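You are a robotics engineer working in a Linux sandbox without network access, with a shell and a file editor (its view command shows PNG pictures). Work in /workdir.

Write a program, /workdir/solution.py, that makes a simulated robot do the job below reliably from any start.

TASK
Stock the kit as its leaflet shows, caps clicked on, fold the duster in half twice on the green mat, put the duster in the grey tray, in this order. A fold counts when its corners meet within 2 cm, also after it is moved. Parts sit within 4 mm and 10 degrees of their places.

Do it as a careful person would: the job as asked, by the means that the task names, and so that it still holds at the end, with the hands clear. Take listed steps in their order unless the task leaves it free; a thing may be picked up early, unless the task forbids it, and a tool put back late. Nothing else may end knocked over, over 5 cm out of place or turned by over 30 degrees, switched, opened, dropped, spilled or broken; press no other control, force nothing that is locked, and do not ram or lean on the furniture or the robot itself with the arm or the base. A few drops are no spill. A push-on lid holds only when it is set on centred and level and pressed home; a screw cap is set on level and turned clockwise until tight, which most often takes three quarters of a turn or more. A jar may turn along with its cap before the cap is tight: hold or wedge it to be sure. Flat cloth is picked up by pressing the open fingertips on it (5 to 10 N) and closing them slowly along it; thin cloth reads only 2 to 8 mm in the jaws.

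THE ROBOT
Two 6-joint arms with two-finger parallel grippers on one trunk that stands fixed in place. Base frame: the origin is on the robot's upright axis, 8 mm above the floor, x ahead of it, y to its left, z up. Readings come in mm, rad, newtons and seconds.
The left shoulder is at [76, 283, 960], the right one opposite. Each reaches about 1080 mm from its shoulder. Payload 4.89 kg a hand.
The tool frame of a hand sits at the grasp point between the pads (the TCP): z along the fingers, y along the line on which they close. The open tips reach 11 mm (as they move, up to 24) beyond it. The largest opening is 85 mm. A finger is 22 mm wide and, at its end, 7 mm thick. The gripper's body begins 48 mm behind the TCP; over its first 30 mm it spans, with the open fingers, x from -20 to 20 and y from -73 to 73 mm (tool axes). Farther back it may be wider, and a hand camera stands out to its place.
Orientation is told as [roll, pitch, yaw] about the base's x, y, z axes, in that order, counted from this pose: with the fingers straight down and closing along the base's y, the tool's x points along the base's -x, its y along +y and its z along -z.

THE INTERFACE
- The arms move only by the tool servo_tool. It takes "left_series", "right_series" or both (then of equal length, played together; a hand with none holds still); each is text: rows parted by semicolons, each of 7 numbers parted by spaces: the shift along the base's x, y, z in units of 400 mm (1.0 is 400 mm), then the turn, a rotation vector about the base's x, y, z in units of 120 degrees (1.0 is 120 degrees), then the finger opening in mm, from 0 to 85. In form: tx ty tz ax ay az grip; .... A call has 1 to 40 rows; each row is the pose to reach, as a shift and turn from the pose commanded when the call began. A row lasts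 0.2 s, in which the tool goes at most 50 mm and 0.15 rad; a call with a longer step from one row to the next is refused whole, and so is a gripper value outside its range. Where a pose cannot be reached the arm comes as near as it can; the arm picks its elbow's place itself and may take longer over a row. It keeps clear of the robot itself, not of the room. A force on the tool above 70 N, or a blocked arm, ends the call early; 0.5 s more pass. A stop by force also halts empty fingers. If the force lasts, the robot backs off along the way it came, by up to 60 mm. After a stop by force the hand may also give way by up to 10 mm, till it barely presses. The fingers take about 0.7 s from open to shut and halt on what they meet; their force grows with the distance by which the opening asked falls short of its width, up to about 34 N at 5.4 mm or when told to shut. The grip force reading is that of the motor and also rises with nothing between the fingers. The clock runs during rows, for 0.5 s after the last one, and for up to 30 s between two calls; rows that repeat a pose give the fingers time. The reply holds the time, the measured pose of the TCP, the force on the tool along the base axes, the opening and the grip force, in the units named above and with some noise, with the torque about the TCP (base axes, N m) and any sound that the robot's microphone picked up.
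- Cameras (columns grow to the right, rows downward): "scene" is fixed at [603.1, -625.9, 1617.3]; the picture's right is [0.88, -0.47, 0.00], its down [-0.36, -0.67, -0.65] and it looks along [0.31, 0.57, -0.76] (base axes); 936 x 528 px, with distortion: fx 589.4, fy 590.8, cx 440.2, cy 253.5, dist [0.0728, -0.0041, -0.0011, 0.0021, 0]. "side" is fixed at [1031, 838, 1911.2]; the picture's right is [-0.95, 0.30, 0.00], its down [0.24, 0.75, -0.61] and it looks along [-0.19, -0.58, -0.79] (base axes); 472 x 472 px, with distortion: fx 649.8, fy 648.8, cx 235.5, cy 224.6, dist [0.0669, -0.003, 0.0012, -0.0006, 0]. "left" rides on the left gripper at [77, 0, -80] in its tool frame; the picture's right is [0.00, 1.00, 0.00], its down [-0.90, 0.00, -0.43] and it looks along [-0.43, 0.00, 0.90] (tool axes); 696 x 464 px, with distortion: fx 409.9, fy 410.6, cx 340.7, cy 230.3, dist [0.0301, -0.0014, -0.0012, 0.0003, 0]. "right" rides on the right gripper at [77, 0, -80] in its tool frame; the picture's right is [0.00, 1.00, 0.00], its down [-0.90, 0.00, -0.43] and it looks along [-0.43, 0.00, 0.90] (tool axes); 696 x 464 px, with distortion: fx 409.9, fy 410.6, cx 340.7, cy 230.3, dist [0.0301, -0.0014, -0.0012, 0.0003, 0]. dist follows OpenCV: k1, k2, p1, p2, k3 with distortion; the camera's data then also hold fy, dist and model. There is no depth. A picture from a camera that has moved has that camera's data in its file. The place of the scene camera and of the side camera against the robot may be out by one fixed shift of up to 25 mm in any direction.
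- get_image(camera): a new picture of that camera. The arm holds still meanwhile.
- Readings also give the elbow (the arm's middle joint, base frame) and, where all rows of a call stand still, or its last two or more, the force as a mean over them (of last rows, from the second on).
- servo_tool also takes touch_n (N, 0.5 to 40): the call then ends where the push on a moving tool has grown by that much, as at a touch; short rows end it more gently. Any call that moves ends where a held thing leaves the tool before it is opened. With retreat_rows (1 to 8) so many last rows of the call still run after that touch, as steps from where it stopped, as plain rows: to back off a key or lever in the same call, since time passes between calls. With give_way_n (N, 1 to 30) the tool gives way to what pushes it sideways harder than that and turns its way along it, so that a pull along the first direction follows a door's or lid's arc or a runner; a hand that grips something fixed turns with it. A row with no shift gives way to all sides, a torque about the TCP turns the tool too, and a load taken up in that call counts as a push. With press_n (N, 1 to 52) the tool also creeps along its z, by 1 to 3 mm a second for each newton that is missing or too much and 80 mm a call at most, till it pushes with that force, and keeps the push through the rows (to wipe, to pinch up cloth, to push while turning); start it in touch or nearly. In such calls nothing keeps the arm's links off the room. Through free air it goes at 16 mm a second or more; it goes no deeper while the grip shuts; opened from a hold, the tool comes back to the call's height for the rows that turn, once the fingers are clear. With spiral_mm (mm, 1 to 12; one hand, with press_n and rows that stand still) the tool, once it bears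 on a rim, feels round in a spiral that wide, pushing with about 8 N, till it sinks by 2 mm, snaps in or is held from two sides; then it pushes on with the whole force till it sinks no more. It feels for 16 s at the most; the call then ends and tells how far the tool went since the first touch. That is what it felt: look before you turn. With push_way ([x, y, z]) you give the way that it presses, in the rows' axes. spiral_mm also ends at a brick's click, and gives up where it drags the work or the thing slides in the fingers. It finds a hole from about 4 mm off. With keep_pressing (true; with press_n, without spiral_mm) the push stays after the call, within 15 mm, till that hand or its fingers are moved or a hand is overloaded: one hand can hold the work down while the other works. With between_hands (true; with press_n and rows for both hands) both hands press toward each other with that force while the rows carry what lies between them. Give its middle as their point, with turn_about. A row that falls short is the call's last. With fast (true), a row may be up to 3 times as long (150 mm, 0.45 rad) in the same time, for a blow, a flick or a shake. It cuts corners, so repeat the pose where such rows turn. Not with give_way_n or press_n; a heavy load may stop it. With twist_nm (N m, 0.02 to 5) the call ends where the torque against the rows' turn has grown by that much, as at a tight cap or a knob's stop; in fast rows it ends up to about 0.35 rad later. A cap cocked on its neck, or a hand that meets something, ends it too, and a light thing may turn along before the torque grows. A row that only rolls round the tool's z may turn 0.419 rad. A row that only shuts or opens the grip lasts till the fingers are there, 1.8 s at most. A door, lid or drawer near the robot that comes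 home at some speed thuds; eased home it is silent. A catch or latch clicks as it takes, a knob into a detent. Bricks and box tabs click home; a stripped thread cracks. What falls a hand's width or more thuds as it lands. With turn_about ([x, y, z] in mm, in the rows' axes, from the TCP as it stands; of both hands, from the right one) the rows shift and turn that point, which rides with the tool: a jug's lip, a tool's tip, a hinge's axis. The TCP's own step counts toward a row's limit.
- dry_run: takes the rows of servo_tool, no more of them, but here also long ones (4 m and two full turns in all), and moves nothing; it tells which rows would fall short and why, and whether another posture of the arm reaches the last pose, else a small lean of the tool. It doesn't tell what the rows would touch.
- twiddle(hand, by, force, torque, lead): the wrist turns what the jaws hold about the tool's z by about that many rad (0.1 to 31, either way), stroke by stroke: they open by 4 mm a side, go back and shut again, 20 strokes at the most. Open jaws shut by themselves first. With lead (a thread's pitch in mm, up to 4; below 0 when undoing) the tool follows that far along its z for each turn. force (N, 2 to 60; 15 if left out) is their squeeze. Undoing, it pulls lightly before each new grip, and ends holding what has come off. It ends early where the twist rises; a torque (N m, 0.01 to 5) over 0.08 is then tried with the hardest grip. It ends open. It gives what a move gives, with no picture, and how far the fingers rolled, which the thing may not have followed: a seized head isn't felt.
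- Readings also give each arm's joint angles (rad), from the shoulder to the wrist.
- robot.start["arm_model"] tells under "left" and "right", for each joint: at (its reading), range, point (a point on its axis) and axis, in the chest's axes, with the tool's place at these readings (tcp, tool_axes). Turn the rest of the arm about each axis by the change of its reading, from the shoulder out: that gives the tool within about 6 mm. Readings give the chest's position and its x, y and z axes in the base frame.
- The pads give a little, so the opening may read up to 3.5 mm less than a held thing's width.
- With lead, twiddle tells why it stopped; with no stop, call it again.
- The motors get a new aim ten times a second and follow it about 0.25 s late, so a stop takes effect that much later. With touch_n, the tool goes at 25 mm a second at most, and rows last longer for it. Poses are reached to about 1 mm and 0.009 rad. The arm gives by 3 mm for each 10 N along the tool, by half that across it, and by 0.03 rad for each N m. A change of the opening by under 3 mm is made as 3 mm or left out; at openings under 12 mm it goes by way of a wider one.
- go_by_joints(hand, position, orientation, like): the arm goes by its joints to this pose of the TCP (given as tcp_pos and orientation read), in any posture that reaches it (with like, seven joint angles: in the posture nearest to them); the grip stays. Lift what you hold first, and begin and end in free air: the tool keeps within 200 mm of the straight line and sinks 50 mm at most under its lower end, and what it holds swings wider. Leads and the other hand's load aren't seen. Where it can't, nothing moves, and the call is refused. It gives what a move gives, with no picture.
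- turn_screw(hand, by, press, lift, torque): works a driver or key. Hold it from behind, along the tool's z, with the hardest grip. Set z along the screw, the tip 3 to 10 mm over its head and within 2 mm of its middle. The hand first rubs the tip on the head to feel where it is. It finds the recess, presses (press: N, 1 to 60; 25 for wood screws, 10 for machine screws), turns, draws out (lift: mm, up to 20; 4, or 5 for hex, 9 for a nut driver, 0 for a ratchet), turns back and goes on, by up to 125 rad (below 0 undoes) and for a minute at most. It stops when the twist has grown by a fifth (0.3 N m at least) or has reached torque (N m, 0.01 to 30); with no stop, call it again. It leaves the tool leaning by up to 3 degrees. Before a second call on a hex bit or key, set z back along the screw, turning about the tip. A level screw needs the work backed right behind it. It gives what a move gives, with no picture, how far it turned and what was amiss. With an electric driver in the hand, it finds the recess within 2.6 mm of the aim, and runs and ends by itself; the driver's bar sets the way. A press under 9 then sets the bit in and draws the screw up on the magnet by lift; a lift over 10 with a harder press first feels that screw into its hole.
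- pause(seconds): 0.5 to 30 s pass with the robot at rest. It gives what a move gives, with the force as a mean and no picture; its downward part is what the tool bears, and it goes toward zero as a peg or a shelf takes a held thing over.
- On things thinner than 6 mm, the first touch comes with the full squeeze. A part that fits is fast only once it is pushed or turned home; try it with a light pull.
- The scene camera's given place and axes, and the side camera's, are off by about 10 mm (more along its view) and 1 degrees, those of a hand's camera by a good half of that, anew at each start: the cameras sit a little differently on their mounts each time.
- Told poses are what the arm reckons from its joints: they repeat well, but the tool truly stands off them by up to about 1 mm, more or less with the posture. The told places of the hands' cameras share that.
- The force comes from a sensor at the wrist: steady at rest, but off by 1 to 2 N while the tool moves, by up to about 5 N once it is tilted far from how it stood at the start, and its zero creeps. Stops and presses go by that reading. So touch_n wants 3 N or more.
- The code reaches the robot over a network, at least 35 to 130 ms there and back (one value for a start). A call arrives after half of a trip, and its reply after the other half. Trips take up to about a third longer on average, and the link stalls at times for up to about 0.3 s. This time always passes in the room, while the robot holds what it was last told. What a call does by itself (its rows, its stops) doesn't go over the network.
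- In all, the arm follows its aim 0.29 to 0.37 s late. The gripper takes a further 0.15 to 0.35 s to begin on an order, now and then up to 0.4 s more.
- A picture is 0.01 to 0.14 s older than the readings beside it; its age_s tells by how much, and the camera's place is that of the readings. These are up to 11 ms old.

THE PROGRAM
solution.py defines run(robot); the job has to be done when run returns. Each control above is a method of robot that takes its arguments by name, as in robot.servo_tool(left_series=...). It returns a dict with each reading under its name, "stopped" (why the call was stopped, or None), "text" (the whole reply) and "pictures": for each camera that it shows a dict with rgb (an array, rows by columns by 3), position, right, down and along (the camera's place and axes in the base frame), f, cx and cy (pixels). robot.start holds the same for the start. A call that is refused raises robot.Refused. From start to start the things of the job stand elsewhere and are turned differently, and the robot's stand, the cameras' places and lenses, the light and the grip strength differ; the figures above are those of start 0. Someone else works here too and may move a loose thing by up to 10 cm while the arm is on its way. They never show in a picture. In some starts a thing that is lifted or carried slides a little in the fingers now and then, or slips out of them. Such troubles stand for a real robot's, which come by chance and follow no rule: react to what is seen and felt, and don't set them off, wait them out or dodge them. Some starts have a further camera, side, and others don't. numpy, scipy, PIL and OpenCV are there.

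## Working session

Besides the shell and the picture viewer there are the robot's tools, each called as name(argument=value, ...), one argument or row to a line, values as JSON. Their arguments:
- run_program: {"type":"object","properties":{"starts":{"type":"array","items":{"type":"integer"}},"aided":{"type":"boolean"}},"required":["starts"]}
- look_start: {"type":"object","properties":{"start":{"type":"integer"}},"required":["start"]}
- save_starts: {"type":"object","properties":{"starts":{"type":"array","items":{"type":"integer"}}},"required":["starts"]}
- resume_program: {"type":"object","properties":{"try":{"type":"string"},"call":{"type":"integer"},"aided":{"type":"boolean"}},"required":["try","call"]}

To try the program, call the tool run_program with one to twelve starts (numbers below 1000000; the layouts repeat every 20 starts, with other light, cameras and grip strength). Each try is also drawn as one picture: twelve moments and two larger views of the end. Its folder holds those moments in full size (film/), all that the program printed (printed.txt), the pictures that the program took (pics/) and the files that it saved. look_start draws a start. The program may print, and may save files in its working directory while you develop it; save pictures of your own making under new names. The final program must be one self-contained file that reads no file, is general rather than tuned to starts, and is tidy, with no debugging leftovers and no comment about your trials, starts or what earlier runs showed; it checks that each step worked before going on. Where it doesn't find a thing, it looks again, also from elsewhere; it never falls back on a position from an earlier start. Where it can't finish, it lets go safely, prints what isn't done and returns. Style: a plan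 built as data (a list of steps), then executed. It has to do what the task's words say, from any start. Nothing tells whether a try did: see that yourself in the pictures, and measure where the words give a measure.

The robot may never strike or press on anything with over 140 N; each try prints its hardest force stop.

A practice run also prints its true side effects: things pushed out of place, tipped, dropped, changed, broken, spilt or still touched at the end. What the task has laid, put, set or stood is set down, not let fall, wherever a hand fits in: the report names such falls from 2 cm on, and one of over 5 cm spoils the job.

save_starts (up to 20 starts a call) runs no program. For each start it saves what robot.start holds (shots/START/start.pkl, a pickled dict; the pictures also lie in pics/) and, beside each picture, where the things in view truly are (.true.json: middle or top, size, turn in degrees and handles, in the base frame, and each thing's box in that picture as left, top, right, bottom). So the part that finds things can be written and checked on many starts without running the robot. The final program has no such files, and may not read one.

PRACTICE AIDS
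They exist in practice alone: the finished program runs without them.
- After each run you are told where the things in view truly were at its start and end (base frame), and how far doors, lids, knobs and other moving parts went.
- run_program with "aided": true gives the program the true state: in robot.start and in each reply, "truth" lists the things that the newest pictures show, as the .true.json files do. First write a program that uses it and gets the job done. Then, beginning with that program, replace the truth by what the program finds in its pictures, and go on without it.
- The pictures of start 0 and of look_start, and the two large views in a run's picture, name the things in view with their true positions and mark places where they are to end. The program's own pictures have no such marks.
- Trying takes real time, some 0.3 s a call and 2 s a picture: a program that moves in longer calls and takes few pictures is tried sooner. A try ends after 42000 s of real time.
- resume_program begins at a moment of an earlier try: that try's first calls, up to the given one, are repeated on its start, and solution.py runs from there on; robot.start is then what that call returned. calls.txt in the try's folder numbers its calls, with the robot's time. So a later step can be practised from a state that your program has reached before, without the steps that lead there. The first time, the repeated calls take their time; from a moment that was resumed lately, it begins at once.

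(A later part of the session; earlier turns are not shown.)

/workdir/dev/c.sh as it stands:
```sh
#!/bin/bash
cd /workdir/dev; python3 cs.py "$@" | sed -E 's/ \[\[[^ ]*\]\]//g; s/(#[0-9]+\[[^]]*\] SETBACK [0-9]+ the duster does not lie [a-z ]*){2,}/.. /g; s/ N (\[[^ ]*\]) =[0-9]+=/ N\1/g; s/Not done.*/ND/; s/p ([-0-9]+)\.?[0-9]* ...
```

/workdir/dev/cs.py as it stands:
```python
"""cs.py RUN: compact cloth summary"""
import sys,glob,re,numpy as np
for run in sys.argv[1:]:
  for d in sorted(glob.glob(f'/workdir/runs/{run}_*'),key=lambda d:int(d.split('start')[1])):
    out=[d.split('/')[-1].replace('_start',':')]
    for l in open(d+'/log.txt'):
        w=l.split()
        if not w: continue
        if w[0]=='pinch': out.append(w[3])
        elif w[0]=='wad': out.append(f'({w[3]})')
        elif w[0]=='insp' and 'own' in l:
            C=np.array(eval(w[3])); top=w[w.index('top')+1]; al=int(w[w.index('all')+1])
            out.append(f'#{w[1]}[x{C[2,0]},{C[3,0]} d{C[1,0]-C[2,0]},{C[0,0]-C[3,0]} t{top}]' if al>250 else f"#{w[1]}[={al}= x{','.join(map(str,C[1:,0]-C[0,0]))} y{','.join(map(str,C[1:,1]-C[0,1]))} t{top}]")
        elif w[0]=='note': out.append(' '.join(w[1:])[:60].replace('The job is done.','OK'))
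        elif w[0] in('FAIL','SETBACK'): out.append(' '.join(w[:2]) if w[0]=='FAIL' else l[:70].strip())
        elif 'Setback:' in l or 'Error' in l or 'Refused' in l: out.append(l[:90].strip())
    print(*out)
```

run_program(
  starts=[15,115,200,201,202,203],
  aided=true,
)

```text
start 15: the program ran to its end; ended at 500 s after 334 calls; force stops 0; side effects: none; picture: runs/058_start15/film.png
truly, at the start (base frame, mm): contact cleaner bottle middle [660.0, 254.0, 767.0], turned -4.0 degrees; screen cleaner bottle middle [595.0, 168.0, 767.0], turned -52.0 degrees; swab tube middle [739.0, 215.0, 767.0], turned 67.0 degrees; soft brush middle [807.0, 264.0, 785.0], turned -89.0 degrees; brass brush middle [867.0, 266.0, 785.0], turned -89.0 degrees; contact pen middle [927.0, 267.0, 782.0], turned -89.0 degrees; bottle cap middle [644.0, 346.0, 736.0], turned 113.0 degrees; bottle cap middle [711.0, 392.0, 736.0], turned 151.0 degrees; bottle cap middle [785.0, 397.0, 736.0], turned -122.0 degrees; pen cap middle [999.0, 341.0, 736.0], turned -83.0 degrees; duster middle [907.0, -286.0, 729.0], its own corners [[698.0, -183.0, 729.0], [795.0, -496.0, 728.0], [1112.0, -384.0, 728.0], [1020.0, -97.0, 728.0]], 96% lying open; green mat top [896.0, -303.0, 727.0], turned -82.0 degrees; grey tray top [780.0, 44.0, 731.0], turned -82.0 degrees; small microphone middle [632.0, 442.0, 742.0], turned -85.0 degrees; spare battery pack middle [600.0, 559.0, 770.0], turned -82.0 degrees; cleaning kit middle [812.0, 49.0, 747.0], turned -82.0 degrees
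truly, at the end (base frame, mm): contact cleaner bottle middle [915.0, 158.0, 775.0], turned -4.0 degrees; screen cleaner bottle middle [921.0, 113.0, 775.0], turned -107.0 degrees; swab tube middle [927.0, 71.0, 775.0], turned -5.0 degrees; soft brush middle [933.0, 38.0, 787.0], turned -155.0 degrees; brass brush middle [938.0, 6.0, 787.0], turned -65.0 degrees; contact pen middle [943.0, -30.0, 784.0], turned -71.0 degrees; bottle cap middle [915.0, 158.0, 812.0], turned 75.0 degrees; bottle cap middle [927.0, 71.0, 812.0], turned 84.0 degrees; bottle cap middle [921.0, 113.0, 812.0], turned -176.0 degrees; pen cap middle [999.0, 341.0, 736.0], turned -83.0 degrees; duster middle [907.0, -286.0, 729.0], its own corners [[698.0, -183.0, 729.0], [795.0, -496.0, 728.0], [1112.0, -384.0, 728.0], [1020.0, -97.0, 728.0]], 96% lying open; green mat top [896.0, -303.0, 727.0], turned -82.0 degrees; grey tray top [780.0, 44.0, 731.0], turned -82.0 degrees; spare battery pack middle [651.0, 566.0, 770.0], turned -82.0 degrees; small microphone middle [632.0, 442.0, 742.0], turned -85.0 degrees; spare battery pack middle [703.0, 573.0, 770.0], turned -82.0 degrees

start 115: the program ran to its end; ended at 530 s after 350 calls; force stops 0; side effects: none; picture: runs/058_start115/film.png
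truly, at the start (base frame, mm): contact cleaner bottle middle [660.0, 254.0, 766.0], turned -4.0 degrees; screen cleaner bottle middle [595.0, 168.0, 766.0], turned -52.0 degrees; swab tube middle [739.0, 215.0, 766.0], turned 67.0 degrees; soft brush middle [807.0, 264.0, 784.0], turned -89.0 degrees; brass brush middle [867.0, 266.0, 784.0], turned -89.0 degrees; contact pen middle [927.0, 267.0, 781.0], turned -89.0 degrees; bottle cap middle [644.0, 346.0, 735.0], turned 113.0 degrees; bottle cap middle [711.0, 392.0, 735.0], turned 151.0 degrees; bottle cap middle [785.0, 397.0, 735.0], turned -122.0 degrees; pen cap middle [999.0, 341.0, 735.0], turned -83.0 degrees; duster middle [907.0, -286.0, 729.0], its own corners [[698.0, -183.0, 728.0], [795.0, -496.0, 728.0], [1112.0, -384.0, 728.0], [1020.0, -97.0, 728.0]], 96% lying open; green mat top [896.0, -303.0, 727.0], turned -82.0 degrees; grey tray top [780.0, 44.0, 730.0], turned -82.0 degrees; small microphone middle [632.0, 442.0, 741.0], turned -85.0 degrees; spare battery pack middle [600.0, 559.0, 769.0], turned -82.0 degrees; small microphone middle [743.0, 458.0, 741.0], turned -80.0 degrees
truly, at the end (base frame, mm): contact cleaner bottle middle [915.0, 158.0, 774.0], turned -2.0 degrees; screen cleaner bottle middle [922.0, 113.0, 774.0], turned -106.0 degrees; swab tube middle [927.0, 72.0, 774.0], turned 13.0 degrees; soft brush middle [932.0, 38.0, 786.0], turned -154.0 degrees; brass brush middle [937.0, 6.0, 786.0], turned -172.0 degrees; contact pen middle [943.0, -29.0, 783.0], turned -71.0 degrees; bottle cap middle [927.0, 72.0, 811.0], turned 46.0 degrees; bottle cap middle [922.0, 113.0, 811.0], turned 84.0 degrees; bottle cap middle [915.0, 158.0, 811.0], turned 154.0 degrees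; pen cap middle [999.0, 341.0, 735.0], turned -83.0 degrees; duster middle [907.0, -286.0, 729.0], its own corners [[698.0, -183.0, 728.0], [795.0, -496.0, 728.0], [1112.0, -384.0, 728.0], [1020.0, -97.0, 728.0]], 96% lying open; green mat top [896.0, -303.0, 727.0], turned -82.0 degrees; grey tray top [780.0, 44.0, 730.0], turned -82.0 degrees; spare battery pack middle [600.0, 559.0, 769.0], turned -82.0 degrees; spare battery pack middle [651.0, 566.0, 769.0], turned -82.0 degrees; small microphone middle [632.0, 442.0, 741.0], turned -85.0 degrees

start 200: the program ran to its end; ended at 552 s after 335 calls; force stops 0; side effects: none; picture: runs/058_start200/film.png
truly, at the start (base frame, mm): contact cleaner bottle middle [766.0, 436.0, 777.0], turned -110.0 degrees; screen cleaner bottle middle [599.0, 446.0, 777.0], turned 166.0 degrees; swab tube middle [533.0, 359.0, 777.0], turned -170.0 degrees; soft brush middle [786.0, 356.0, 795.0], turned -92.0 degrees; brass brush middle [846.0, 354.0, 795.0], turned -92.0 degrees; contact pen middle [906.0, 352.0, 792.0], turned -92.0 degrees; bottle cap middle [528.0, 241.0, 746.0], turned 13.0 degrees; bottle cap middle [571.0, 516.0, 746.0], turned 161.0 degrees; bottle cap middle [637.0, 372.0, 746.0], turned 155.0 degrees; pen cap middle [583.0, 360.0, 746.0], turned -120.0 degrees; duster middle [753.0, -199.0, 740.0], its own corners [[556.0, -75.0, 739.0], [620.0, -396.0, 739.0], [946.0, -318.0, 739.0], [885.0, -23.0, 739.0]], 97% lying open; green mat top [753.0, -199.0, 738.0], turned -89.0 degrees; grey tray top [680.0, 159.0, 741.0], turned -89.0 degrees; small microphone middle [582.0, 572.0, 752.0], turned -92.0 degrees; small microphone middle [693.0, 575.0, 752.0], turned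 -87.0 degrees; spare battery pack middle [564.0, 692.0, 780.0], turned -89.0 degrees
truly, at the end (base frame, mm): contact cleaner bottle middle [828.0, 257.0, 785.0], turned -104.0 degrees; screen cleaner bottle middle [829.0, 211.0, 785.0], turned 70.0 degrees; swab tube middle [831.0, 169.0, 785.0], turned 100.0 degrees; soft brush middle [831.0, 134.0, 797.0], turned -171.0 degrees; brass brush middle [831.0, 102.0, 797.0], turned -159.0 degrees; contact pen middle [832.0, 66.0, 794.0], turned 178.0 degrees; bottle cap middle [831.0, 169.0, 822.0], turned -47.0 degrees; bottle cap middle [829.0, 211.0, 822.0], turned 64.0 degrees; bottle cap middle [828.0, 257.0, 822.0], turned 101.0 degrees; pen cap middle [832.0, 66.0, 836.0], turned -114.0 degrees; duster middle [630.0, -171.0, 739.0], its own corners [[548.0, -3.0, 740.0], [554.0, -342.0, 740.0], [560.0, -338.0, 739.0], [556.0, -8.0, 739.0]], 51% lying open; green mat top [753.0, -199.0, 738.0], turned -89.0 degrees; grey tray top [680.0, 159.0, 741.0], turned -89.0 degrees; spare battery pack middle [564.0, 692.0, 780.0], turned -89.0 degrees; small microphone middle [582.0, 572.0, 752.0], turned -92.0 degrees; spare battery pack middle [616.0, 693.0, 780.0], turned -89.0 degrees

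start 201: the program ran to its end; ended at 574 s after 334 calls; force stops 0; side effects: none; picture: runs/058_start201/film.png
truly, at the start (base frame, mm): contact cleaner bottle middle [647.0, 390.0, 767.0], turned 19.0 degrees; screen cleaner bottle middle [588.0, 285.0, 767.0], turned 105.0 degrees; swab tube middle [881.0, 356.0, 767.0], turned 166.0 degrees; soft brush middle [819.0, 258.0, 785.0], turned -74.0 degrees; brass brush middle [877.0, 275.0, 785.0], turned -74.0 degrees; contact pen middle [934.0, 292.0, 782.0], turned -74.0 degrees; bottle cap middle [919.0, 400.0, 736.0], turned -77.0 degrees; bottle cap middle [824.0, 367.0, 736.0], turned 92.0 degrees; bottle cap middle [639.0, 239.0, 736.0], turned 87.0 degrees; pen cap middle [742.0, 327.0, 736.0], turned 158.0 degrees; duster middle [906.0, -242.0, 729.0], its own corners [[698.0, -139.0, 729.0], [795.0, -451.0, 728.0], [1111.0, -340.0, 728.0], [1019.0, -52.0, 728.0]], 96% lying open; green mat top [893.0, -259.0, 727.0], turned -83.0 degrees; grey tray top [782.0, 90.0, 731.0], turned -83.0 degrees; small microphone middle [640.0, 490.0, 741.0], turned -86.0 degrees; small microphone middle [751.0, 505.0, 741.0], turned -81.0 degrees; spare battery pack middle [610.0, 607.0, 770.0], turned -83.0 degrees
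truly, at the end (base frame, mm): contact cleaner bottle middle [919.0, 202.0, 775.0], turned 1.0 degrees; screen cleaner bottle middle [925.0, 157.0, 775.0], turned 40.0 degrees; swab tube middle [930.0, 116.0, 775.0], turned 112.0 degrees; soft brush middle [935.0, 81.0, 787.0], turned -152.0 degrees; brass brush middle [939.0, 49.0, 787.0], turned -158.0 degrees; contact pen middle [943.0, 14.0, 784.0], turned -68.0 degrees; bottle cap middle [925.0, 157.0, 812.0], turned -136.0 degrees; bottle cap middle [919.0, 202.0, 812.0], turned 44.0 degrees; bottle cap middle [930.0, 116.0, 812.0], turned 51.0 degrees; pen cap middle [943.0, 14.0, 825.0], turned -131.0 degrees; duster middle [752.0, -230.0, 729.0], its own corners [[650.0, -71.0, 729.0], [697.0, -408.0, 730.0], [703.0, -406.0, 728.0], [658.0, -77.0, 728.0]], 51% lying open; green mat top [893.0, -259.0, 727.0], turned -83.0 degrees; grey tray top [782.0, 90.0, 731.0], turned -83.0 degrees; spare battery pack middle [610.0, 607.0, 770.0], turned -83.0 degrees; spare battery pack middle [661.0, 614.0, 770.0], turned -83.0 degrees; small microphone middle [640.0, 490.0, 741.0], turned -86.0 degrees

start 202: the program ran to its end; ended at 540 s after 327 calls; force stops 0; side effects: none; picture: runs/058_start202/film.png
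truly, at the start (base frame, mm): contact cleaner bottle middle [813.0, 485.0, 774.0], turned -166.0 degrees; screen cleaner bottle middle [927.0, 416.0, 774.0], turned 39.0 degrees; swab tube middle [887.0, 474.0, 774.0], turned 114.0 degrees; soft brush middle [786.0, 331.0, 792.0], turned -92.0 degrees; brass brush middle [846.0, 329.0, 792.0], turned -92.0 degrees; contact pen middle [906.0, 327.0, 789.0], turned -92.0 degrees; bottle cap middle [672.0, 409.0, 743.0], turned -81.0 degrees; bottle cap middle [752.0, 422.0, 743.0], turned -167.0 degrees; bottle cap middle [617.0, 511.0, 743.0], turned 50.0 degrees; pen cap middle [598.0, 316.0, 743.0], turned -172.0 degrees; duster middle [728.0, -177.0, 737.0], its own corners [[548.0, -30.0, 736.0], [573.0, -356.0, 736.0], [906.0, -318.0, 736.0], [881.0, -18.0, 736.0]], 96% lying open; green mat top [728.0, -202.0, 735.0], turned -94.0 degrees; grey tray top [687.0, 162.0, 738.0], turned -94.0 degrees; small microphone middle [624.0, 582.0, 749.0], turned -97.0 degrees; small microphone middle [736.0, 574.0, 749.0], turned -92.0 degrees; spare battery pack middle [616.0, 702.0, 777.0], turned -94.0 degrees
truly, at the end (base frame, mm): contact cleaner bottle middle [842.0, 246.0, 782.0], turned 158.0 degrees; screen cleaner bottle middle [839.0, 200.0, 782.0], turned -40.0 degrees; swab tube middle [837.0, 159.0, 782.0], turned 12.0 degrees; soft brush middle [835.0, 124.0, 794.0], turned -177.0 degrees; brass brush middle [833.0, 92.0, 794.0], turned -158.0 degrees; contact pen middle [830.0, 57.0, 791.0], turned -176.0 degrees; bottle cap middle [842.0, 246.0, 820.0], turned -142.0 degrees; bottle cap middle [839.0, 200.0, 820.0], turned 99.0 degrees; bottle cap middle [837.0, 159.0, 820.0], turned -46.0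 degrees; pen cap middle [830.0, 57.0, 833.0], turned -85.0 degrees; duster middle [610.0, -163.0, 736.0], its own corners [[543.0, 13.0, 738.0], [517.0, -326.0, 737.0], [524.0, -322.0, 736.0], [550.0, 6.0, 736.0]], 51% lying open; green mat top [728.0, -202.0, 735.0], turned -94.0 degrees; grey tray top [687.0, 162.0, 738.0], turned -94.0 degrees; small microphone middle [624.0, 582.0, 749.0], turned -97.0 degrees; spare battery pack middle [616.0, 702.0, 777.0], turned -94.0 degrees; spare battery pack middle [668.0, 699.0, 777.0], turned -94.0 degrees

start 203: the program ran to its end; ended at 530 s after 325 calls; force stops 0; side effects: none; picture: runs/058_start203/film.png
truly, at the start (base frame, mm): contact cleaner bottle middle [672.0, 282.0, 784.0], turned -55.0 degrees; screen cleaner bottle middle [850.0, 323.0, 784.0], turned 22.0 degrees; swab tube middle [835.0, 204.0, 784.0], turned -166.0 degrees; soft brush middle [767.0, 159.0, 802.0], turned -101.0 degrees; brass brush middle [826.0, 148.0, 802.0], turned -101.0 degrees; contact pen middle [885.0, 136.0, 799.0], turned -101.0 degrees; bottle cap middle [530.0, 245.0, 753.0], turned -75.0 degrees; bottle cap middle [705.0, 203.0, 753.0], turned -37.0 degrees; bottle cap middle [719.0, 327.0, 753.0], turned 9.0 degrees; pen cap middle [578.0, 196.0, 753.0], turned 5.0 degrees; duster middle [636.0, -323.0, 746.0], its own corners [[477.0, -153.0, 746.0], [457.0, -480.0, 745.0], [793.0, -487.0, 745.0], [808.0, -186.0, 745.0]], 96% lying open; green mat top [628.0, -344.0, 744.0], turned -102.0 degrees; grey tray top [636.0, 22.0, 748.0], turned -102.0 degrees; small microphone middle [632.0, 447.0, 759.0], turned -105.0 degrees; cleaning kit middle [668.0, 15.0, 764.0], turned -102.0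 degrees; small microphone middle [741.0, 424.0, 759.0], turned -100.0 degrees
truly, at the end (base frame, mm): contact cleaner bottle middle [802.0, 83.0, 792.0], turned -115.0 degrees; screen cleaner bottle middle [793.0, 40.0, 792.0], turned -62.0 degrees; swab tube middle [785.0, -2.0, 792.0], turned 33.0 degrees; soft brush middle [778.0, -36.0, 804.0], turned -173.0 degrees; brass brush middle [771.0, -68.0, 804.0], turned 175.0 degrees; contact pen middle [764.0, -103.0, 801.0], turned -18.0 degrees; bottle cap middle [785.0, -2.0, 829.0], turned -147.0 degrees; bottle cap middle [802.0, 83.0, 829.0], turned -92.0 degrees; bottle cap middle [793.0, 40.0, 829.0], turned -50.0 degrees; pen cap middle [764.0, -103.0, 843.0], turned -146.0 degrees; duster middle [515.0, -289.0, 746.0], its own corners [[472.0, -106.0, 747.0], [402.0, -438.0, 747.0], [409.0, -435.0, 745.0], [478.0, -113.0, 745.0]], 51% lying open; green mat top [628.0, -344.0, 744.0], turned -102.0 degrees; grey tray top [636.0, 22.0, 748.0], turned -102.0 degrees; spare battery pack middle [641.0, 567.0, 787.0], turned -102.0 degrees; spare battery pack middle [692.0, 557.0, 787.0], turned -102.0 degrees; small microphone middle [632.0, 447.0, 759.0], turned -105.0 degrees
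```

```bash
cd /workdir/dev && ./c.sh 058
```

```text
058:15 SETBACK 254 there is no way to grasp the pen cap SETBACK 279 there is no way to grasp the pen cap SETBACK 304 there is no way to grasp the pen cap SETBACK 329 there is no way to grasp the pen cap333 ND
058:115 SETBACK 270 there is no way to grasp the pen cap SETBACK 295 there is no way to grasp the pen cap SETBACK 320 there is no way to grasp the pen cap SETBACK 345 there is no way to grasp the pen cap349 ND
058:200 SETBACK 52 the left hand was held up: stopped in row 4 (left hand): th c3,0 c10,2 2.9 2.9 #335[x-195,-191 d-6,-8 t12] FAIL 335 NameError: name 'LANE' is not defined
058:201 #308[x175,121 d-327,-333 t24] c2,0 c6,3 2.8 2.8 #334[x-206,-207 d-6,-8 t11] FAIL 334 NameError: name 'LANE' is not defined
058:202 c2,1 c7,0 3.2 2.8 #327[x-195,-192 d-7,-7 t10] FAIL 327 NameError: name 'LANE' is not defined
058:203 c3,1 c5,2 3.2 2.9 #325[x-194,-193 d-7,-7 t11] FAIL 325 NameError: name 'LANE' is not defined
```

```bash
cd /workdir; wc -l src/*; cat src/70_cloth.py
```

```text
   97 src/00_head.py
  182 src/10_arm.py
  134 src/20_vision.py
  102 src/30_kit.py
  155 src/40_parts.py
  197 src/50_plan.py
  323 src/60_bench.py
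  393 src/70_cloth.py
   53 src/90_run.py
 1636 total
# -------------------------------------------------------------------------------- the duster

MAT_SEARCH = [(60, -360), (60, -620), (-150, -360), (300, -420)]
MAT_MARGIN, SIDE_PLAY, CORNER_PLAY = 10, 35, 20
CLOTH_IN_JAWS, WAD_IN_JAWS = 0.8, 6
SIDE_INSET, FAR_INSET, PLEAT_HEIGHT, STROKE = 7, 15, 17, 20
# How far the left wrist leans back and sideways where the hands are close together.
LEAN_AWAY, ROLL_AWAY = 0.38, 0.55
# The way (ahead, up) on which a hanging duster is laid down, in shares of its hanging length.
SLOPE = np.array([(0, 1.1), (0.2, 1), (0.42, 0.83), (0.8, 0.42), (1.03, 0.2)])


def patch_corners(shots, frame, colour):
    """The near left, near right, far right and far left corner of the largest patch of a colour."""
    span = np.arange(-360, 360, 1.5)
    grid = lattice(span, span, [3])
    views = np.array([shot.at(shot.mask(colour), frame(grid)) for shot in shots])
    inside = ((views > 0.5).any(0) & ~(views < 0.5).any(0)).reshape(len(span), -1)
    inside = opened(inside, 1)
    _, labels, stats, _ = cv2.connectedComponentsWithStats(cv2.dilate(np.uint8(inside), disc(8)))
    if stats[1:, 4].max(initial=0) < 4000:
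        raise Setback(f"nothing {colour} is to be seen")
    points = grid[(inside & (labels == 1 + stats[1:, 4].argmax())).ravel()] * LEVEL
    angle = (cv2.minAreaRect(np.float32(points[:, :2]))[2] + 45) % 90 - 45
    diagonals = toward(np.radians(angle + np.array([135, 225, 315, 45])))
    return frame(points[np.argmax(points @ diagonals.T, 0)])


def sides(corners):
    """The lengths of the near, right, far and left side."""
    return norm(corners - np.roll(corners, -1, 0), axis=1)


def centred(corners):
    """The frame in the middle of four corners, with x from the near side to the far one."""
    ahead, leftward = np.array([[-1, -1, 1, 1], [1, -1, -1, 1]]) @ corners
    return Pose(corners.mean(0), turn(Z * bearing(ahead + np.cross(leftward, Z))))


def between(left, right):
    """The frame half way between two points, with y toward the left one."""
    return Pose((left + right) / 2, turn(Z * (bearing(left - right) - np.pi / 2)))


def corner_near(shot, guess, outward, sideways):
    """The duster's corner close to a guess, given the ways out across its two edges."""
    span, ways = np.arange(-45, 46), np.array([outward, sideways])
    grid = lattice(span, span)
    pink = shot.at(shot.mask("pink"), guess + grid @ ways + 3 * Z) > 0.5
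    corner = grid[opened(pink.reshape(len(span), -1), 1).ravel()].max(0, initial=span[0])
    if np.abs(corner).max() > 36:
        raise Setback("the duster's corner is not where it should be")
    return guess + corner @ ways


def notch_near(shot, guess, outward, sideways):
    """Of layered corners close to a guess, the one that sticks out most across each of two edges."""
    span, ways = np.arange(-50, 50, 0.5), np.array([outward, sideways])
    grid = lattice(span, span)
    pink = opened(shot.at(shot.mask("pink"), guess + grid @ ways + 3 * Z).reshape(len(span), -1) > 0.5, 2)
    bluntness = np.where(pink, cv2.GaussianBlur(np.float32(pink), (0, 0), 7), 1)
    tips = grid[(bluntness <= np.minimum(cv2.erode(bluntness, disc(8)), 0.42)).ravel()]
    if not len(tips):
        raise Setback("the duster's corner is not where it should be")
    return guess + tips[np.argmax(tips @ [[1, -1], [-1, 1]], 0)] @ ways


def edge_near(shot, guess, outward, reach=24):
    """The point of the duster's edge that is next to a guess."""
    steps = np.arange(-30, 30, 0.25)
    band = lattice(steps, np.linspace(-reach, reach, 17)) @ [outward, np.cross(Z, outward)]
    pink = shot.at(shot.mask("pink"), guess + band + 2 * Z).reshape(len(steps), -1) > 0.5
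    offset = np.median([steps[line].max(initial=steps[0]) for line in pink.T])
    if abs(offset) > 24:
        raise Setback("the duster's edge is not where it should be")
    return guess + outward * offset


def overlap_gap(shot, edge, inward):
    """How far the upper layer's edge, a step from shade to light, lies in from the lower one's."""
    steps = np.arange(1, 42, 0.25)
    band = lattice(steps, np.arange(-24, 24, 0.5)) @ [inward, np.cross(Z, inward)]
    grey = cv2.blur(shot.at(shot.rgb.mean(2), edge + band + 2 * Z).reshape(len(steps), -1), (21, 5))
    rise = np.log(grey[9:] / grey[3:-6])
    rise -= cv2.blur(rise, (1, 31))
    if not np.median(rise.max(0)) > 4.5 * np.median(np.abs(rise)):
        return -1
    return np.median(steps[6:-3][rise.argmax(0)])


def tool_at(hand, tips, opening, hinge=None):
    """The tool's pose for a pose of the fingertips."""
    return within_reach(hand, tips + -tips.axis * tip_reach(opening), tips.p, hinge)


def shortfall(hand, place):
    """By how much the arm is too short to set its fingertips upright on a place."""
    return wrist(hand, Pose(place + Z * tip_reach(0), DOWN))[1] - MAX_STRETCH


def homeward(hand, place):
    return unit((SHOULDER[hand] - place) * LEVEL)


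def level_tips(hand, tips):
    """The fingertips' pose, leant as the arm's length calls for, but with both tips equally high."""
    return Pose(tips.p, tool_at(hand, tips + 20 * Z, 40, tips.R @ Y).R)


def leant(axes, back=0.0, left=0.0):
    """The tool's axes, square with the given ones but for its wrist leaning back and to the left."""
    return axes @ turn(-X * left) @ turn(-Y * back) @ DOWN


def course(frame, *offsets):
    """Copies of a frame, shifted by (ahead, up) offsets."""
    return [frame + frame.R @ [ahead, 0, up] for ahead, up in offsets]


class Duster:
    """The mat and the duster as last seen, and both hands' work on it."""

    def __init__(self, rig, bench):
        self.rig, self.bench = rig, bench
        self.mat = self.mat_size = self.corners = self.size = None
        self.grips = {}

    def overview(self, frame, offsets, distance):
        """Pictures from above some points along a frame's x."""
        shots = []
        for target in frame(np.outer(offsets, X)):
            side = bearing(frame.R @ X) - bearing(target - SHOULDER["right"])
            self.rig.opening["right"] = OPEN
            self.rig.go("right", self.rig.view_pose("right", target, distance, 0.1, side))
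            shots.append(self.rig.look("right"))
        return shots

    def find(self):
        """Finds the mat, beside the kit or farther off, and the duster that lies open on it."""
        self.rig.park("left")
        for frame in [self.bench.kit + self.bench.kit.R @ [x, y, 0] for x, y in MAT_SEARCH]:
            with suppress(Setback):
                for _ in range(3):
                    shots = self.overview(frame, (-125, 115), 450)
                    mat, aim = patch_corners(shots, frame, "green"), frame.p
                    frame = centred(mat)
                    if norm(frame.p - aim) < 25:
                        self.corners = patch_corners(shots, frame, "pink")
                        self.mat, self.mat_size = frame, sides(mat).mean()
                        self.size = np.sort(sides(self.corners))[2:].mean()
                        return
        raise Setback("the duster is not to be seen on the mat")

    def inspect(self, frame, spread=70, distance=380):
        self.rig.park("left")
        self.corners = patch_corners(self.overview(frame, (-spread, spread), distance), frame, "pink")

    def expect(self, shares, state):
        """Makes sure that the duster's sides, from the near one on, are those shares of its size."""
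        if np.abs(sides(self.corners)[:len(shares)] - self.size * np.array(shares)).max() > SIDE_PLAY:
            raise Setback(f"the duster does not lie {state}")

    def move(self, ways, step=45):
        """Takes the fingertips of one or both hands through their lists of poses."""
        rig = self.rig
        paths = {hand: [tool_at(hand, tips, rig.opening[hand]) for tips in ways[hand]] for hand in ways}
        stopped = rig.follow(paths, step)
        if stopped or max(norm(rig.pose(hand).p - paths[hand][-1].p) for hand in ways) > 15:
            raise Setback(f"a hand was held up: {rig.reply['stopped']}")

    def look_from(self, hand, tips):
        self.move({hand: [tips]})
        return self.rig.look(hand)

    def rub(self, hand, openings, drift, force):
        """Sets the fingertips on the cloth and goes through the openings, drifting meanwhile."""
        self.rig.shift(hand, -25 * Z, touch_n=4)
        done = np.cumsum([0, *np.maximum(np.abs(np.diff(openings)), 1)])
        rows = [(drift * share, 0 * Z, gap)
                for share, gap in np.pad([done / done[-1], openings], [(0,), (2,)], "edge").T]
        if self.rig.send({hand: rows}, press_n=force, push_way=[0, 0, -1]):
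            self.rig.press(hand, force, 3)

    def pinch(self, hand, tips, drift=0 * Z, squeezes=3):
        """Pinches up cloth from the present opening; gives the fingertips' pose that holds it."""
        rig, opening = self.rig, self.rig.opening[hand]
        for force in (7, 9, 10):
            self.move({hand: [tips + 16 * Z]})
            self.rub(hand, [*np.arange(opening, 11, -4), 0], drift, force)
            for _ in range(squeezes):
                if rig.width(hand) > WAD_IN_JAWS:
                    rig.send({hand: [(Z * up, 0 * Z, gap) for up, gap in ((10, 0), (10, 0), (10, 15))]})
                    self.rub(hand, [15, 0], 0 * Z, force)
            if rig.width(hand) > CLOTH_IN_JAWS:
                return tips + drift
            rig.shift(hand, 25 * Z)
            rig.grip(hand, opening)
        raise Setback(f"the {hand} hand gets no hold of the duster")

    def couple(self, left, right, span=None):
        """Ties both hands, span apart or just taut, to a frame between them with y to the left."""
        frame = between(left.p, right.p)
        span = span or norm(left.p - right.p) + 2
        self.grips = {hand: Pose(SIDE[hand] * span / 2 * Y, frame.R.T @ tips.R)
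                      for hand, tips in zip(HANDS, (left, right))}
        return frame

    def carry(self, frames, step):
        self.move({hand: [frame @ grip for frame in frames] for hand, grip in self.grips.items()}, step)
        if min(map(self.rig.width, HANDS)) < CLOTH_IN_JAWS:
            raise Setback("the duster has slipped out")

    def leave(self, frame, opening):
        """Opens both hands, then lifts and parts them."""
        self.rig.opening = dict.fromkeys(HANDS, opening)
        way = [(0, 0)] * 3 + [(0, 70), (50, 150)]
        self.move({hand: [frame @ (grip + [0, SIDE[hand] * apart, up]) for apart, up in way]
                   for hand, grip in self.grips.items()}, 30)

    def lay_double(self, spine, end, run_up):
        """Lifts the spine till both halves hang, lays them down behind it and draws them taut."""
        hang = self.size / 2 - PLEAT_HEIGHT
        start = end + end.R @ X * -(hang + run_up)
        self.carry([spine + Z * 50, spine + Z * (hang + 20), start + Z * (hang + 20)], 12)
        self.rig.pause(1)
        self.carry([*course(start, *hang * SLOPE), *course(end, (-20, 24), (0, 12))], 10)

    def draw_near(self):
        """Slides the open duster by a corner till the left hand can stand upright on its left side."""
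        for _ in range(3):
            lack = shortfall("left", self.corners[::3].mean(0))
            if lack < 0:
                return
            spot = Pose(self.corners[0], centred(self.corners).R) @ Pose(np.array([45, -30, 20]), DOWN)
            self.rig.park("right")
            self.rig.opening["left"] = 20
            self.move({"left": [spot + 100 * Z, spot]})
            self.rub("left", [20] * 15, (1.2 * lack + 15) * homeward("left", spot.p), 5)
            self.inspect(self.mat, 120, 450)

    def check_unmoved(self):
        """Looks at the open duster's left side once more, with the hand that is to take it."""
        (ahead, leftward, _), ends = centred(self.corners).R.T, self.corners[::3]
        self.rig.opening["left"] = 40
        above = Pose(ends.mean(0) + 170 * Z, turn(Z * bearing(-leftward)) @ DOWN)
        shot = self.look_from("left", above)
        seen = [corner_near(shot, end, leftward, way) for end, way in zip(ends, (-ahead, ahead))]
        if norm((seen - ends).mean(0)) > 12:
            raise Setback("the duster has been moved")

    def take_sides(self):
        """Pinches the open duster half way along its left and right sides."""
        tips, (ahead, leftward, _) = {}, centred(self.corners).R.T
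        for hand, middle in zip(HANDS, (self.corners + self.corners[::-1]) / 2 + 1.5 * ahead):
            self.rig.opening[hand], outward = 40, SIDE[hand] * leftward
            inset = Pose(-SIDE_INSET * outward, turn(Z * bearing(-outward)) @ DOWN)
            shot = self.look_from(hand, inset + middle + (80 * Z - 5 * outward))
            tips[hand] = self.pinch(hand, level_tips(hand, inset + edge_near(shot, middle, outward)))
        return self.couple(**tips, span=self.size - 2 * SIDE_INSET)

    def fold_once(self):
        """Lifts the duster by its middle and lays it down double, its open side near."""
        self.expect([1, 1], "spread out")
        self.draw_near()
        self.check_unmoved()
        border = self.mat_size / 2 - MAT_MARGIN
        open_side = self.mat + self.mat.R @ [-border, border - self.size / 2, 0]
        open_side += max(shortfall("left", open_side.p) + 10, 0) * homeward("left", open_side.p)
        end, = course(open_side, (self.size / 2 - PLEAT_HEIGHT, 0))
        self.lay_double(self.take_sides(), end, 45)
        self.leave(*course(end, (6, 15)), 26)
        self.inspect(*course(end, (-self.size / 5, 0)))
        self.expect([1, 0.5] * 2, "folded in half")

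    def take_open_side(self, middle, axes):
        """Strokes the upper layer back at the middle of the open side and pinches the lower one."""
        rig, (ahead, leftward, _) = self.rig, axes.T
        for attempt in range(6):
            rig.opening["left"] = 36
            shot = self.look_from("left", Pose(middle + 40 * ahead + 60 * Z, leant(axes, -0.15)))
            edge = between(*(edge_near(shot, middle + side * leftward, -ahead, 9) for side in (15, -15)))
            middle, gap = edge.p, overlap_gap(shot, edge.p, ahead)
            if not -6 - attempt < gap - STROKE < 5:
                self.move({"left": [level_tips("left", Pose(edge([50, 0, 20]), leant(edge.R)))]})
                self.rub("left", [36] * 7, (STROKE - gap) * ahead, 4)
            else:
                tips = level_tips("left", Pose(middle + min(gap - 18, 2) * ahead, leant(edge.R)))
                shot = self.look_from("left", self.pinch("left", tips) + (40 * Z + 6 * ahead))
                if not np.any(shot.at(shot.mask("pink"), edge(lattice([7], [-25, 25], [0]))) > 0.5):
                    return tips.p
                self.move({"left": [tips + 10 * Z]})
                self.rub("left", [0, *range(12, 41, 4)], 0 * Z, 4)
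            rig.shift("left", 25 * Z)
        raise Setback("the left hand gets no hold of the lower layer")

    def take_middle(self):
        """Pinches both layers of the once folded duster half way along its two long sides."""
        rig, side = self.rig, between(*self.corners[:2])
        axes, (ahead, leftward, _) = side.R, side.R.T
        far = side(X * sides(self.corners)[1::2].mean())
        rig.park("right")
        near = self.take_open_side(side.p, axes)
        aside = level_tips("left", Pose(near, leant(axes, LEAN_AWAY))).R
        self.move({"left": [Pose(near + 7 * Z, aside)]})
        rig.opening["right"] = 36
        shot = self.look_from("right", Pose(far + 40 * ahead + 70 * Z, leant(axes)))
        right = self.pinch("right", Pose(edge_near(shot, far, ahead) - FAR_INSET * ahead, leant(axes)), squeezes=0)
        return self.couple(Pose(near, turn(-ahead * ROLL_AWAY) @ aside), right)

    def fold_again(self):
        """Lifts the duster by its middle, so that it hangs double, and draws it taut toward the tray."""
        self.expect([1, 0.5] * 2, "folded in half")
        border = self.mat_size / 2 - MAT_MARGIN
        lane = np.clip(self.mat.inverse(self.bench.kit.p)[0] + LANE, self.size / 4 - border, 0)
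        end = self.mat @ Pose(np.array([lane, border - 33, 0]), turn(Z * np.pi / 2))
        self.lay_double(self.take_middle(), end, 75)
        self.grips["left"] = self.grips["left"].turned(-Y * ROLL_AWAY, 0 * Z)
        self.carry(course(end, (0, 12)), 10)
        self.leave(*course(end, (6, 15)), 26)
        self.inspect(Pose(end(X * -self.size / 5), self.mat.R))
        self.expect([0.5] * 4, "folded twice")
        self.square_up(0)

    def take_spine(self):
        """Sweeps the spine of the twice folded duster up into both hands."""
        tips, axes = {}, centred(self.corners).R
        ahead, leftward, _ = axes.T
        inset = Pose(-7 * leftward, leant(axes, 0, 0.3))
        for hand, corner, depth, lean in (("left", self.corners[0], 24, (LEAN_AWAY, 0.35)),
                                          ("right", self.corners[3], 22, (0, -0.1))):
            self.rig.opening[hand], outward = 28, -SIDE[hand] * ahead
            shot = self.look_from(hand, inset + corner + 25 * ahead + 80 * Z)
            corner = corner_near(shot, corner, leftward, outward)
            edge = edge_near(shot, corner - depth * outward, leftward)
            tips[hand] = Pose(self.pinch(hand, inset + edge, -14 * leftward, 0).p, leant(axes, *lean))
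            self.move({hand: [tips[hand] + 8 * Z]})
        return self.couple(**tips)

    def stow(self):
        """Draws the folded duster by its spine over the tray's rim and lays it down inside."""
        self.expect([0.5] * 4, "folded twice")
        if not self.lies_within(self.mat, self.mat_size):
            raise Setback("the duster does not lie on the mat")
        self.rig.park("right")
        self.bench.review()
        self.rig.park("left")
        lane = self.bench.kit @ Pose(np.array([LANE, 0, TRAY_FLOOR]), turn(Z * np.pi / 2))
        self.carry([*course(self.take_spine(), (15, 25)),
                    *course(lane, (-130, 55), (-50, 55), (25, 30), (52, 14))], 12)
        self.leave(*course(lane, (60, 17)), 30)
        self.inspect(self.bench.kit)
        self.expect([0.5] * 4, "folded twice")
        if not self.lies_within(self.bench.kit, TRAY_SIZE):
            raise Setback("the duster does not lie in the tray")
        self.square_up(TRAY_FLOOR)

    def square_up(self, floor):
        """Makes sure that the four corners meet, stroking the top layer onto the rest if not."""
        axes, order, before = centred(self.corners).R, 1, np.inf
        (ahead, leftward, _), corner = axes.T, self.corners[1] + Z * floor
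        self.rig.opening["right"] = 14
        for _ in range(5):
            shot = self.look_from("right", Pose(corner + 60 * ahead + 70 * Z, leant(axes, -0.15)))
            tips = notch_near(shot, corner, -ahead, -leftward)
            gap = norm(tips[1] - tips[0])
            if gap < CORNER_PLAY - 2:
                return
            order, before = -order if gap > before + 4 else order, gap
            top, rest = tips[::order]
            spot = Pose(top + 32 * (ahead + leftward), leant(axes))
            self.move({"right": [spot + 50 * Z, spot + 18 * Z]})
            self.rub("right", [14] * 7, (gap - 5) * unit(rest - top), 4)
            self.rig.shift("right", 40 * Z)
        raise Setback("the duster's corners do not meet")

    def lies_within(self, frame, size):
        return np.abs(frame.inverse(self.corners)).max() < size / 2 + MAT_MARGIN

    def let_go(self):
        """Lowers what the hands hold, opens them and draws them clear."""
        rig = self.rig
        poses = {hand: rig.pose(hand) for hand in HANDS if self.mat and not rig.opening[hand]}
        if poses:
            rig.follow({hand: [pose + Z * min(self.mat.p[2] + 45 - pose.p[2], 0)]
                        for hand, pose in poses.items()}, 12, touch_n=6)
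            rig.send(dict.fromkeys(poses, [(0 * Z, 0 * Z, 40)]))
        rig.withdraw()

    def recover(self):
        if self.mat:
            self.inspect(self.mat, 120, 450)
```

```bash
cd /workdir; cat src/00_head.py src/10_arm.py
```

```text
"""Stocks the cleaning kit, folds the duster twice on the mat and lays it in the tray.

Lengths are in mm, angles in rad and forces in N. The kit's frame has its origin on the table
under the middle of the tray, x toward the row of sockets, y along that row and z up.
"""
from collections import Counter
from collections.abc import Callable
from contextlib import suppress
from dataclasses import dataclass
from itertools import permutations, product

import cv2
import numpy as np
from scipy.optimize import least_squares
from scipy.spatial.transform import Rotation


class Setback(Exception):
    """A step did not turn out as meant."""


# ---------------------------------------------------------------------------------- geometry

X, Y, Z = np.eye(3)
LEVEL = X + Y
DOWN = np.diag([-1.0, 1.0, -1.0])
norm = np.linalg.norm


def unit(vector):
    return vector / np.maximum(norm(vector, axis=-1, keepdims=True), 1e-9)


def turn(rotation_vector):
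    return Rotation.from_rotvec(rotation_vector).as_matrix()


def turn_between(start, end):
    return Rotation.from_matrix(end @ start.T).as_rotvec()


def swing(start, end):
    """The shortest rotation vector that takes one direction to another."""
    axis = np.cross(start, end)
    return unit(axis) * np.arctan2(norm(axis), start @ end)


def bearing(vector):
    return np.arctan2(vector[..., 1], vector[..., 0])


def toward(angle):
    return np.stack([np.cos(angle), np.sin(angle), np.zeros_like(angle)], -1)


def lattice(*ranges):
    return np.stack(np.meshgrid(*ranges, indexing="ij"), -1).reshape(-1, len(ranges)).astype(float)


def lathe(profile, sides=32):
    """Points on a body of revolution about z, from (height, radius) pairs."""
    ring = toward(np.linspace(0, 2 * np.pi, sides, endpoint=False))
    return np.vstack([ring * radius + Z * height for height, radius in profile])


@dataclass(frozen=True, eq=False)
class Pose:
    """A place p and axes R; calling it carries points from its frame into the outer one."""
    p: np.ndarray
    R: np.ndarray

    def __call__(self, points):
        return np.asarray(points, float) @ self.R.T + self.p

    def __matmul__(self, other):
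        return Pose(self(other.p), self.R @ other.R)

    def __add__(self, shift):
        return Pose(self.p + shift, self.R)

    @property
    def inverse(self):
        return Pose(-self.p @ self.R, self.R.T)

    @property
    def axis(self):
        return self.R[..., 2]

    def turned(self, rotation_vector, pivot):
        rotation = turn(rotation_vector)
        return Pose(pivot + rotation @ (self.p - pivot), rotation @ self.R)

    def nudged(self, change):
        """Shifted (mm) and turned (mrad) in its own axes."""
        return self @ Pose(change[:3], turn(change[3:] / 1000))


# -------------------------------------------------------------------------------------- arms

HANDS = ("left", "right")
SIDE = {"left": 1, "right": -1}
SHOULDER = {hand: np.array([60.0, 420.0 * SIDE[hand], 960.0]) for hand in HANDS}
MIN_STRETCH, MAX_STRETCH = 200, 806
MAX_ROLL = 2.8
OPEN = 85


def tip_reach(opening):
    """How far the fingertips stand beyond the TCP."""
    return 24.5 - 57.15 * (1 - np.sqrt(1 - (opening / 114.3 - 0.1) ** 2))


def wrist(hand, pose):
    """The three wrist joints, the arm's stretch and the last joint's roll at tool poses."""
    last = pose.p - 242 * pose.axis
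    offset = (last - SHOULDER[hand]) * LEVEL
    heading = bearing(offset) + SIDE[hand] * np.arcsin(127 / np.maximum(norm(offset, axis=-1), 127))
    across = toward(heading + np.pi / 2)
    back = unit(np.cross(across, pose.axis))
    middle = last + 100 * back
    first = middle + SIDE[hand] * 127 * across
    roll = np.arctan2(np.sum(pose.R[..., 1] * back, -1), np.sum(pose.R[..., 0] * back, -1))
    arm = first - SHOULDER[hand]
    stretch = norm(arm, axis=-1) * (np.sum(arm * toward(heading), -1) > 100)
    return np.stack([first, middle, last], -2), stretch, roll


def within_reach(hand, pose, pivot, hinge=None):
    """The pose, leant about the pivot as little as the arm's length calls for."""
    hinge = unit(np.cross(pivot - SHOULDER[hand], Z)) if hinge is None else hinge
    for lean in sorted(np.arange(-1, 1, 0.01), key=abs):
        leant = pose.turned(hinge * lean, pivot)
        if MIN_STRETCH < wrist(hand, leant)[1] < MAX_STRETCH:
            return leant
    raise Setback(f"the {hand} arm does not reach")


def attitude(hand, pose):
    """The tool's lean and yaw, the yaw counted so that the last joint stays in its range."""
    lean = swing(-Z, pose.axis)
    yaw = bearing(turn(-lean) @ -pose.R[:, 0])
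    rough = bearing(pose.p - SHOULDER[hand]) + wrist(hand, pose)[2]
    return lean + Z * (yaw + 2 * np.pi * np.round((rough - yaw) / (2 * np.pi)))


def trace(paths, step):
    """Fills in each hand's list of poses with steps short enough for a row, the hands in time."""
    knots = np.array([[[pose.p, attitude(hand, pose)] for pose in path]
                      for hand, path in paths.items()]).swapaxes(0, 1)
    track = [knots[0]]
    for here, there in zip(knots, knots[1:]):
        count = 1 + int((norm(there - here, axis=-1) / [step, 0.12]).max())
        track += list(np.linspace(here, there, count + 1)[1:])
    return {hand: [Pose(p, turn(angles * LEVEL) @ turn(angles * Z) @ DOWN) for p, angles in own]
            for hand, own in zip(paths, np.swapaxes(track, 0, 1))}


def in_range(hand, pose):
    """The pose, shifted toward or away from the shoulder as far as the arm's length calls for."""
    while wrist(hand, pose)[1] < MIN_STRETCH:
        pose += 3 * X
    while wrist(hand, pose)[1] > MAX_STRETCH + 8:
        pose += 3 * unit((SHOULDER[hand] - pose.p) * LEVEL)
    return pose


def finger_boxes(opening):
    """The fingers and their links as boxes, each a range of the tool's x, y and z."""
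    tip = tip_reach(opening)
    return [((-wide, wide), (side * opening / 2, side * min(opening / 2 + thick, 73)),
             (tip - back, tip - front))
            for wide, thick, front, back in ((11, 7.5, 0, 6), (11, 13.5, 6, 40), (15, 32, 40, 55),
                                             (18, 45, 55, 70), (20, 73, 70, 120))
            for side in (-1, 1)]


class Rig:
    """The robot, moved by absolute poses, with its newest readings."""

    def __init__(self, robot):
        self.robot = robot
        self.reply = robot.start
        self.clicked = False
        self.opening = dict.fromkeys(HANDS, OPEN)
        self.trim = {hand: np.zeros(6) for hand in HANDS}
        self.gain = {hand: np.ones(3) for hand in HANDS}
        self.mount = {hand: self.pose(hand).inverse @ Shot(robot.start["pictures"][hand]).pose
                      for hand in HANDS}

    def pose(self, hand):
        axes = Rotation.from_euler("xyz", self.reply[f"{hand}_orientation"]).as_matrix() @ DOWN
        return Pose(np.array(self.reply[f"{hand}_tcp_pos"], float), axes)

    def width(self, hand):
        return self.reply[f"{hand}_gripper_width"]

    def look(self, hand):
        self.pause(0.5)
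        picture = self.robot.get_image(camera=hand)["pictures"][hand]
        shot = Shot(picture, self.trim[hand], self.gain[hand])
        for box in finger_boxes(self.width(hand))[:6]:
            shot.hidden |= shot.cover(self.pose(hand)(lattice(*box)))
        return shot

    def pause(self, seconds):
        self.reply = self.robot.pause(seconds=seconds)

    def send(self, rows, **options):
        """Plays rows of (shift, turn, opening) for each hand; tells whether they were stopped."""
        series = {}
        for hand, steps in rows.items():
            numbers = [[*shift / 400, *spin / np.radians(120), gap] for shift, spin, gap in steps]
            series[f"{hand}_series"] = ";".join(" ".join(f"{n:.6f}" for n in row) for row in numbers)
            self.opening[hand] = steps[-1][2]
        self.reply = self.robot.servo_tool(**series, **options)
        heard = self.reply["text"].partition("heard")[2].partition("\n")[0]
        self.clicked |= "snap" in heard or "click" in heard
        return bool(self.reply["stopped"])

    def follow(self, paths, step=45, **options):
        """Takes the hands through their lists of poses; tells whether they were stopped."""
        tracks = trace({hand: [self.pose(hand), *path] for hand, path in paths.items()}, step)
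        for first in range(0, min(map(len, tracks.values())) - 1, 40):
            rows = {hand: [(pose.p - track[first].p, turn_between(track[first].R, pose.R),
                            self.opening[hand]) for pose in track[first + 1:first + 41]]
                    for hand, track in tracks.items()}
            if self.send(rows, **options):
                return True
        return False

    def go(self, hand, *path, step=45):
        """Moves one hand through free air."""
        if self.follow({hand: path}, step) or norm(self.pose(hand).p - path[-1].p) > 25:
            raise Setback(f"the {hand} hand was held up: {self.reply['stopped']}")

    def settle(self, hand, point, place):
        """Takes up what little a point of the tool is off its place."""
        for _ in range(3):
            if norm(place - self.pose(hand)(point)) > 0.5:
                self.shift(hand, place - self.pose(hand)(point))
        if norm(place - self.pose(hand)(point)) > 3:
            raise Setback(f"the {hand} hand falls short")

    def shift(self, hand, shift, step=45, **options):
        return self.follow({hand: [self.pose(hand) + shift]}, step, **options)

    def grip(self, hand, opening, rows=1, **options):
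        return self.send({hand: [(0 * Z, 0 * Z, opening)] * rows}, **options)

    def press(self, hand, force, rows=6, **options):
        self.grip(hand, self.opening[hand], rows, press_n=force, push_way=[0, 0, -1], **options)

    def relax(self, hand):
        """Gives way as far as the arm is sprung by a push."""
        force = np.array(self.reply[f"{hand}_ft_force"])
        if norm(force) > 5:
            self.shift(hand, force * [0.13, 0.13, 0.25])

    def park(self, hand):
        """Lifts the hand and draws it back to its own side."""
        now = self.pose(hand)
        rest = SHOULDER[hand] + [400, 130 * SIDE[hand], 100]
        risen = Pose(now.p * LEVEL + Z * max(now.p[2], rest[2] - 80), now.R)
        self.go(hand, in_range(hand, risen), Pose(rest, DOWN))

    def withdraw(self):
        """Parks both hands, whichever of them is in the other's way."""
        for hand in (*HANDS, HANDS[0]):
            with suppress(Setback, self.robot.Refused):
                self.park(hand)

    def view_pose(self, hand, target, distance, tilt, side=0.0, roll=0.0):
        """The tool pose from which the camera has the target in the part clear of the fingers."""
        sight = turn(Z * (bearing(target - SHOULDER[hand]) + side)) @ turn(-Y * tilt)
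        axes = sight @ np.column_stack([Y, X, -Z]) @ turn(Z * roll) @ turn(-X * 0.2)
        camera = Pose(target + distance * sight[:, 2], axes)
        return within_reach(hand, camera @ self.mount[hand].inverse, target)
```

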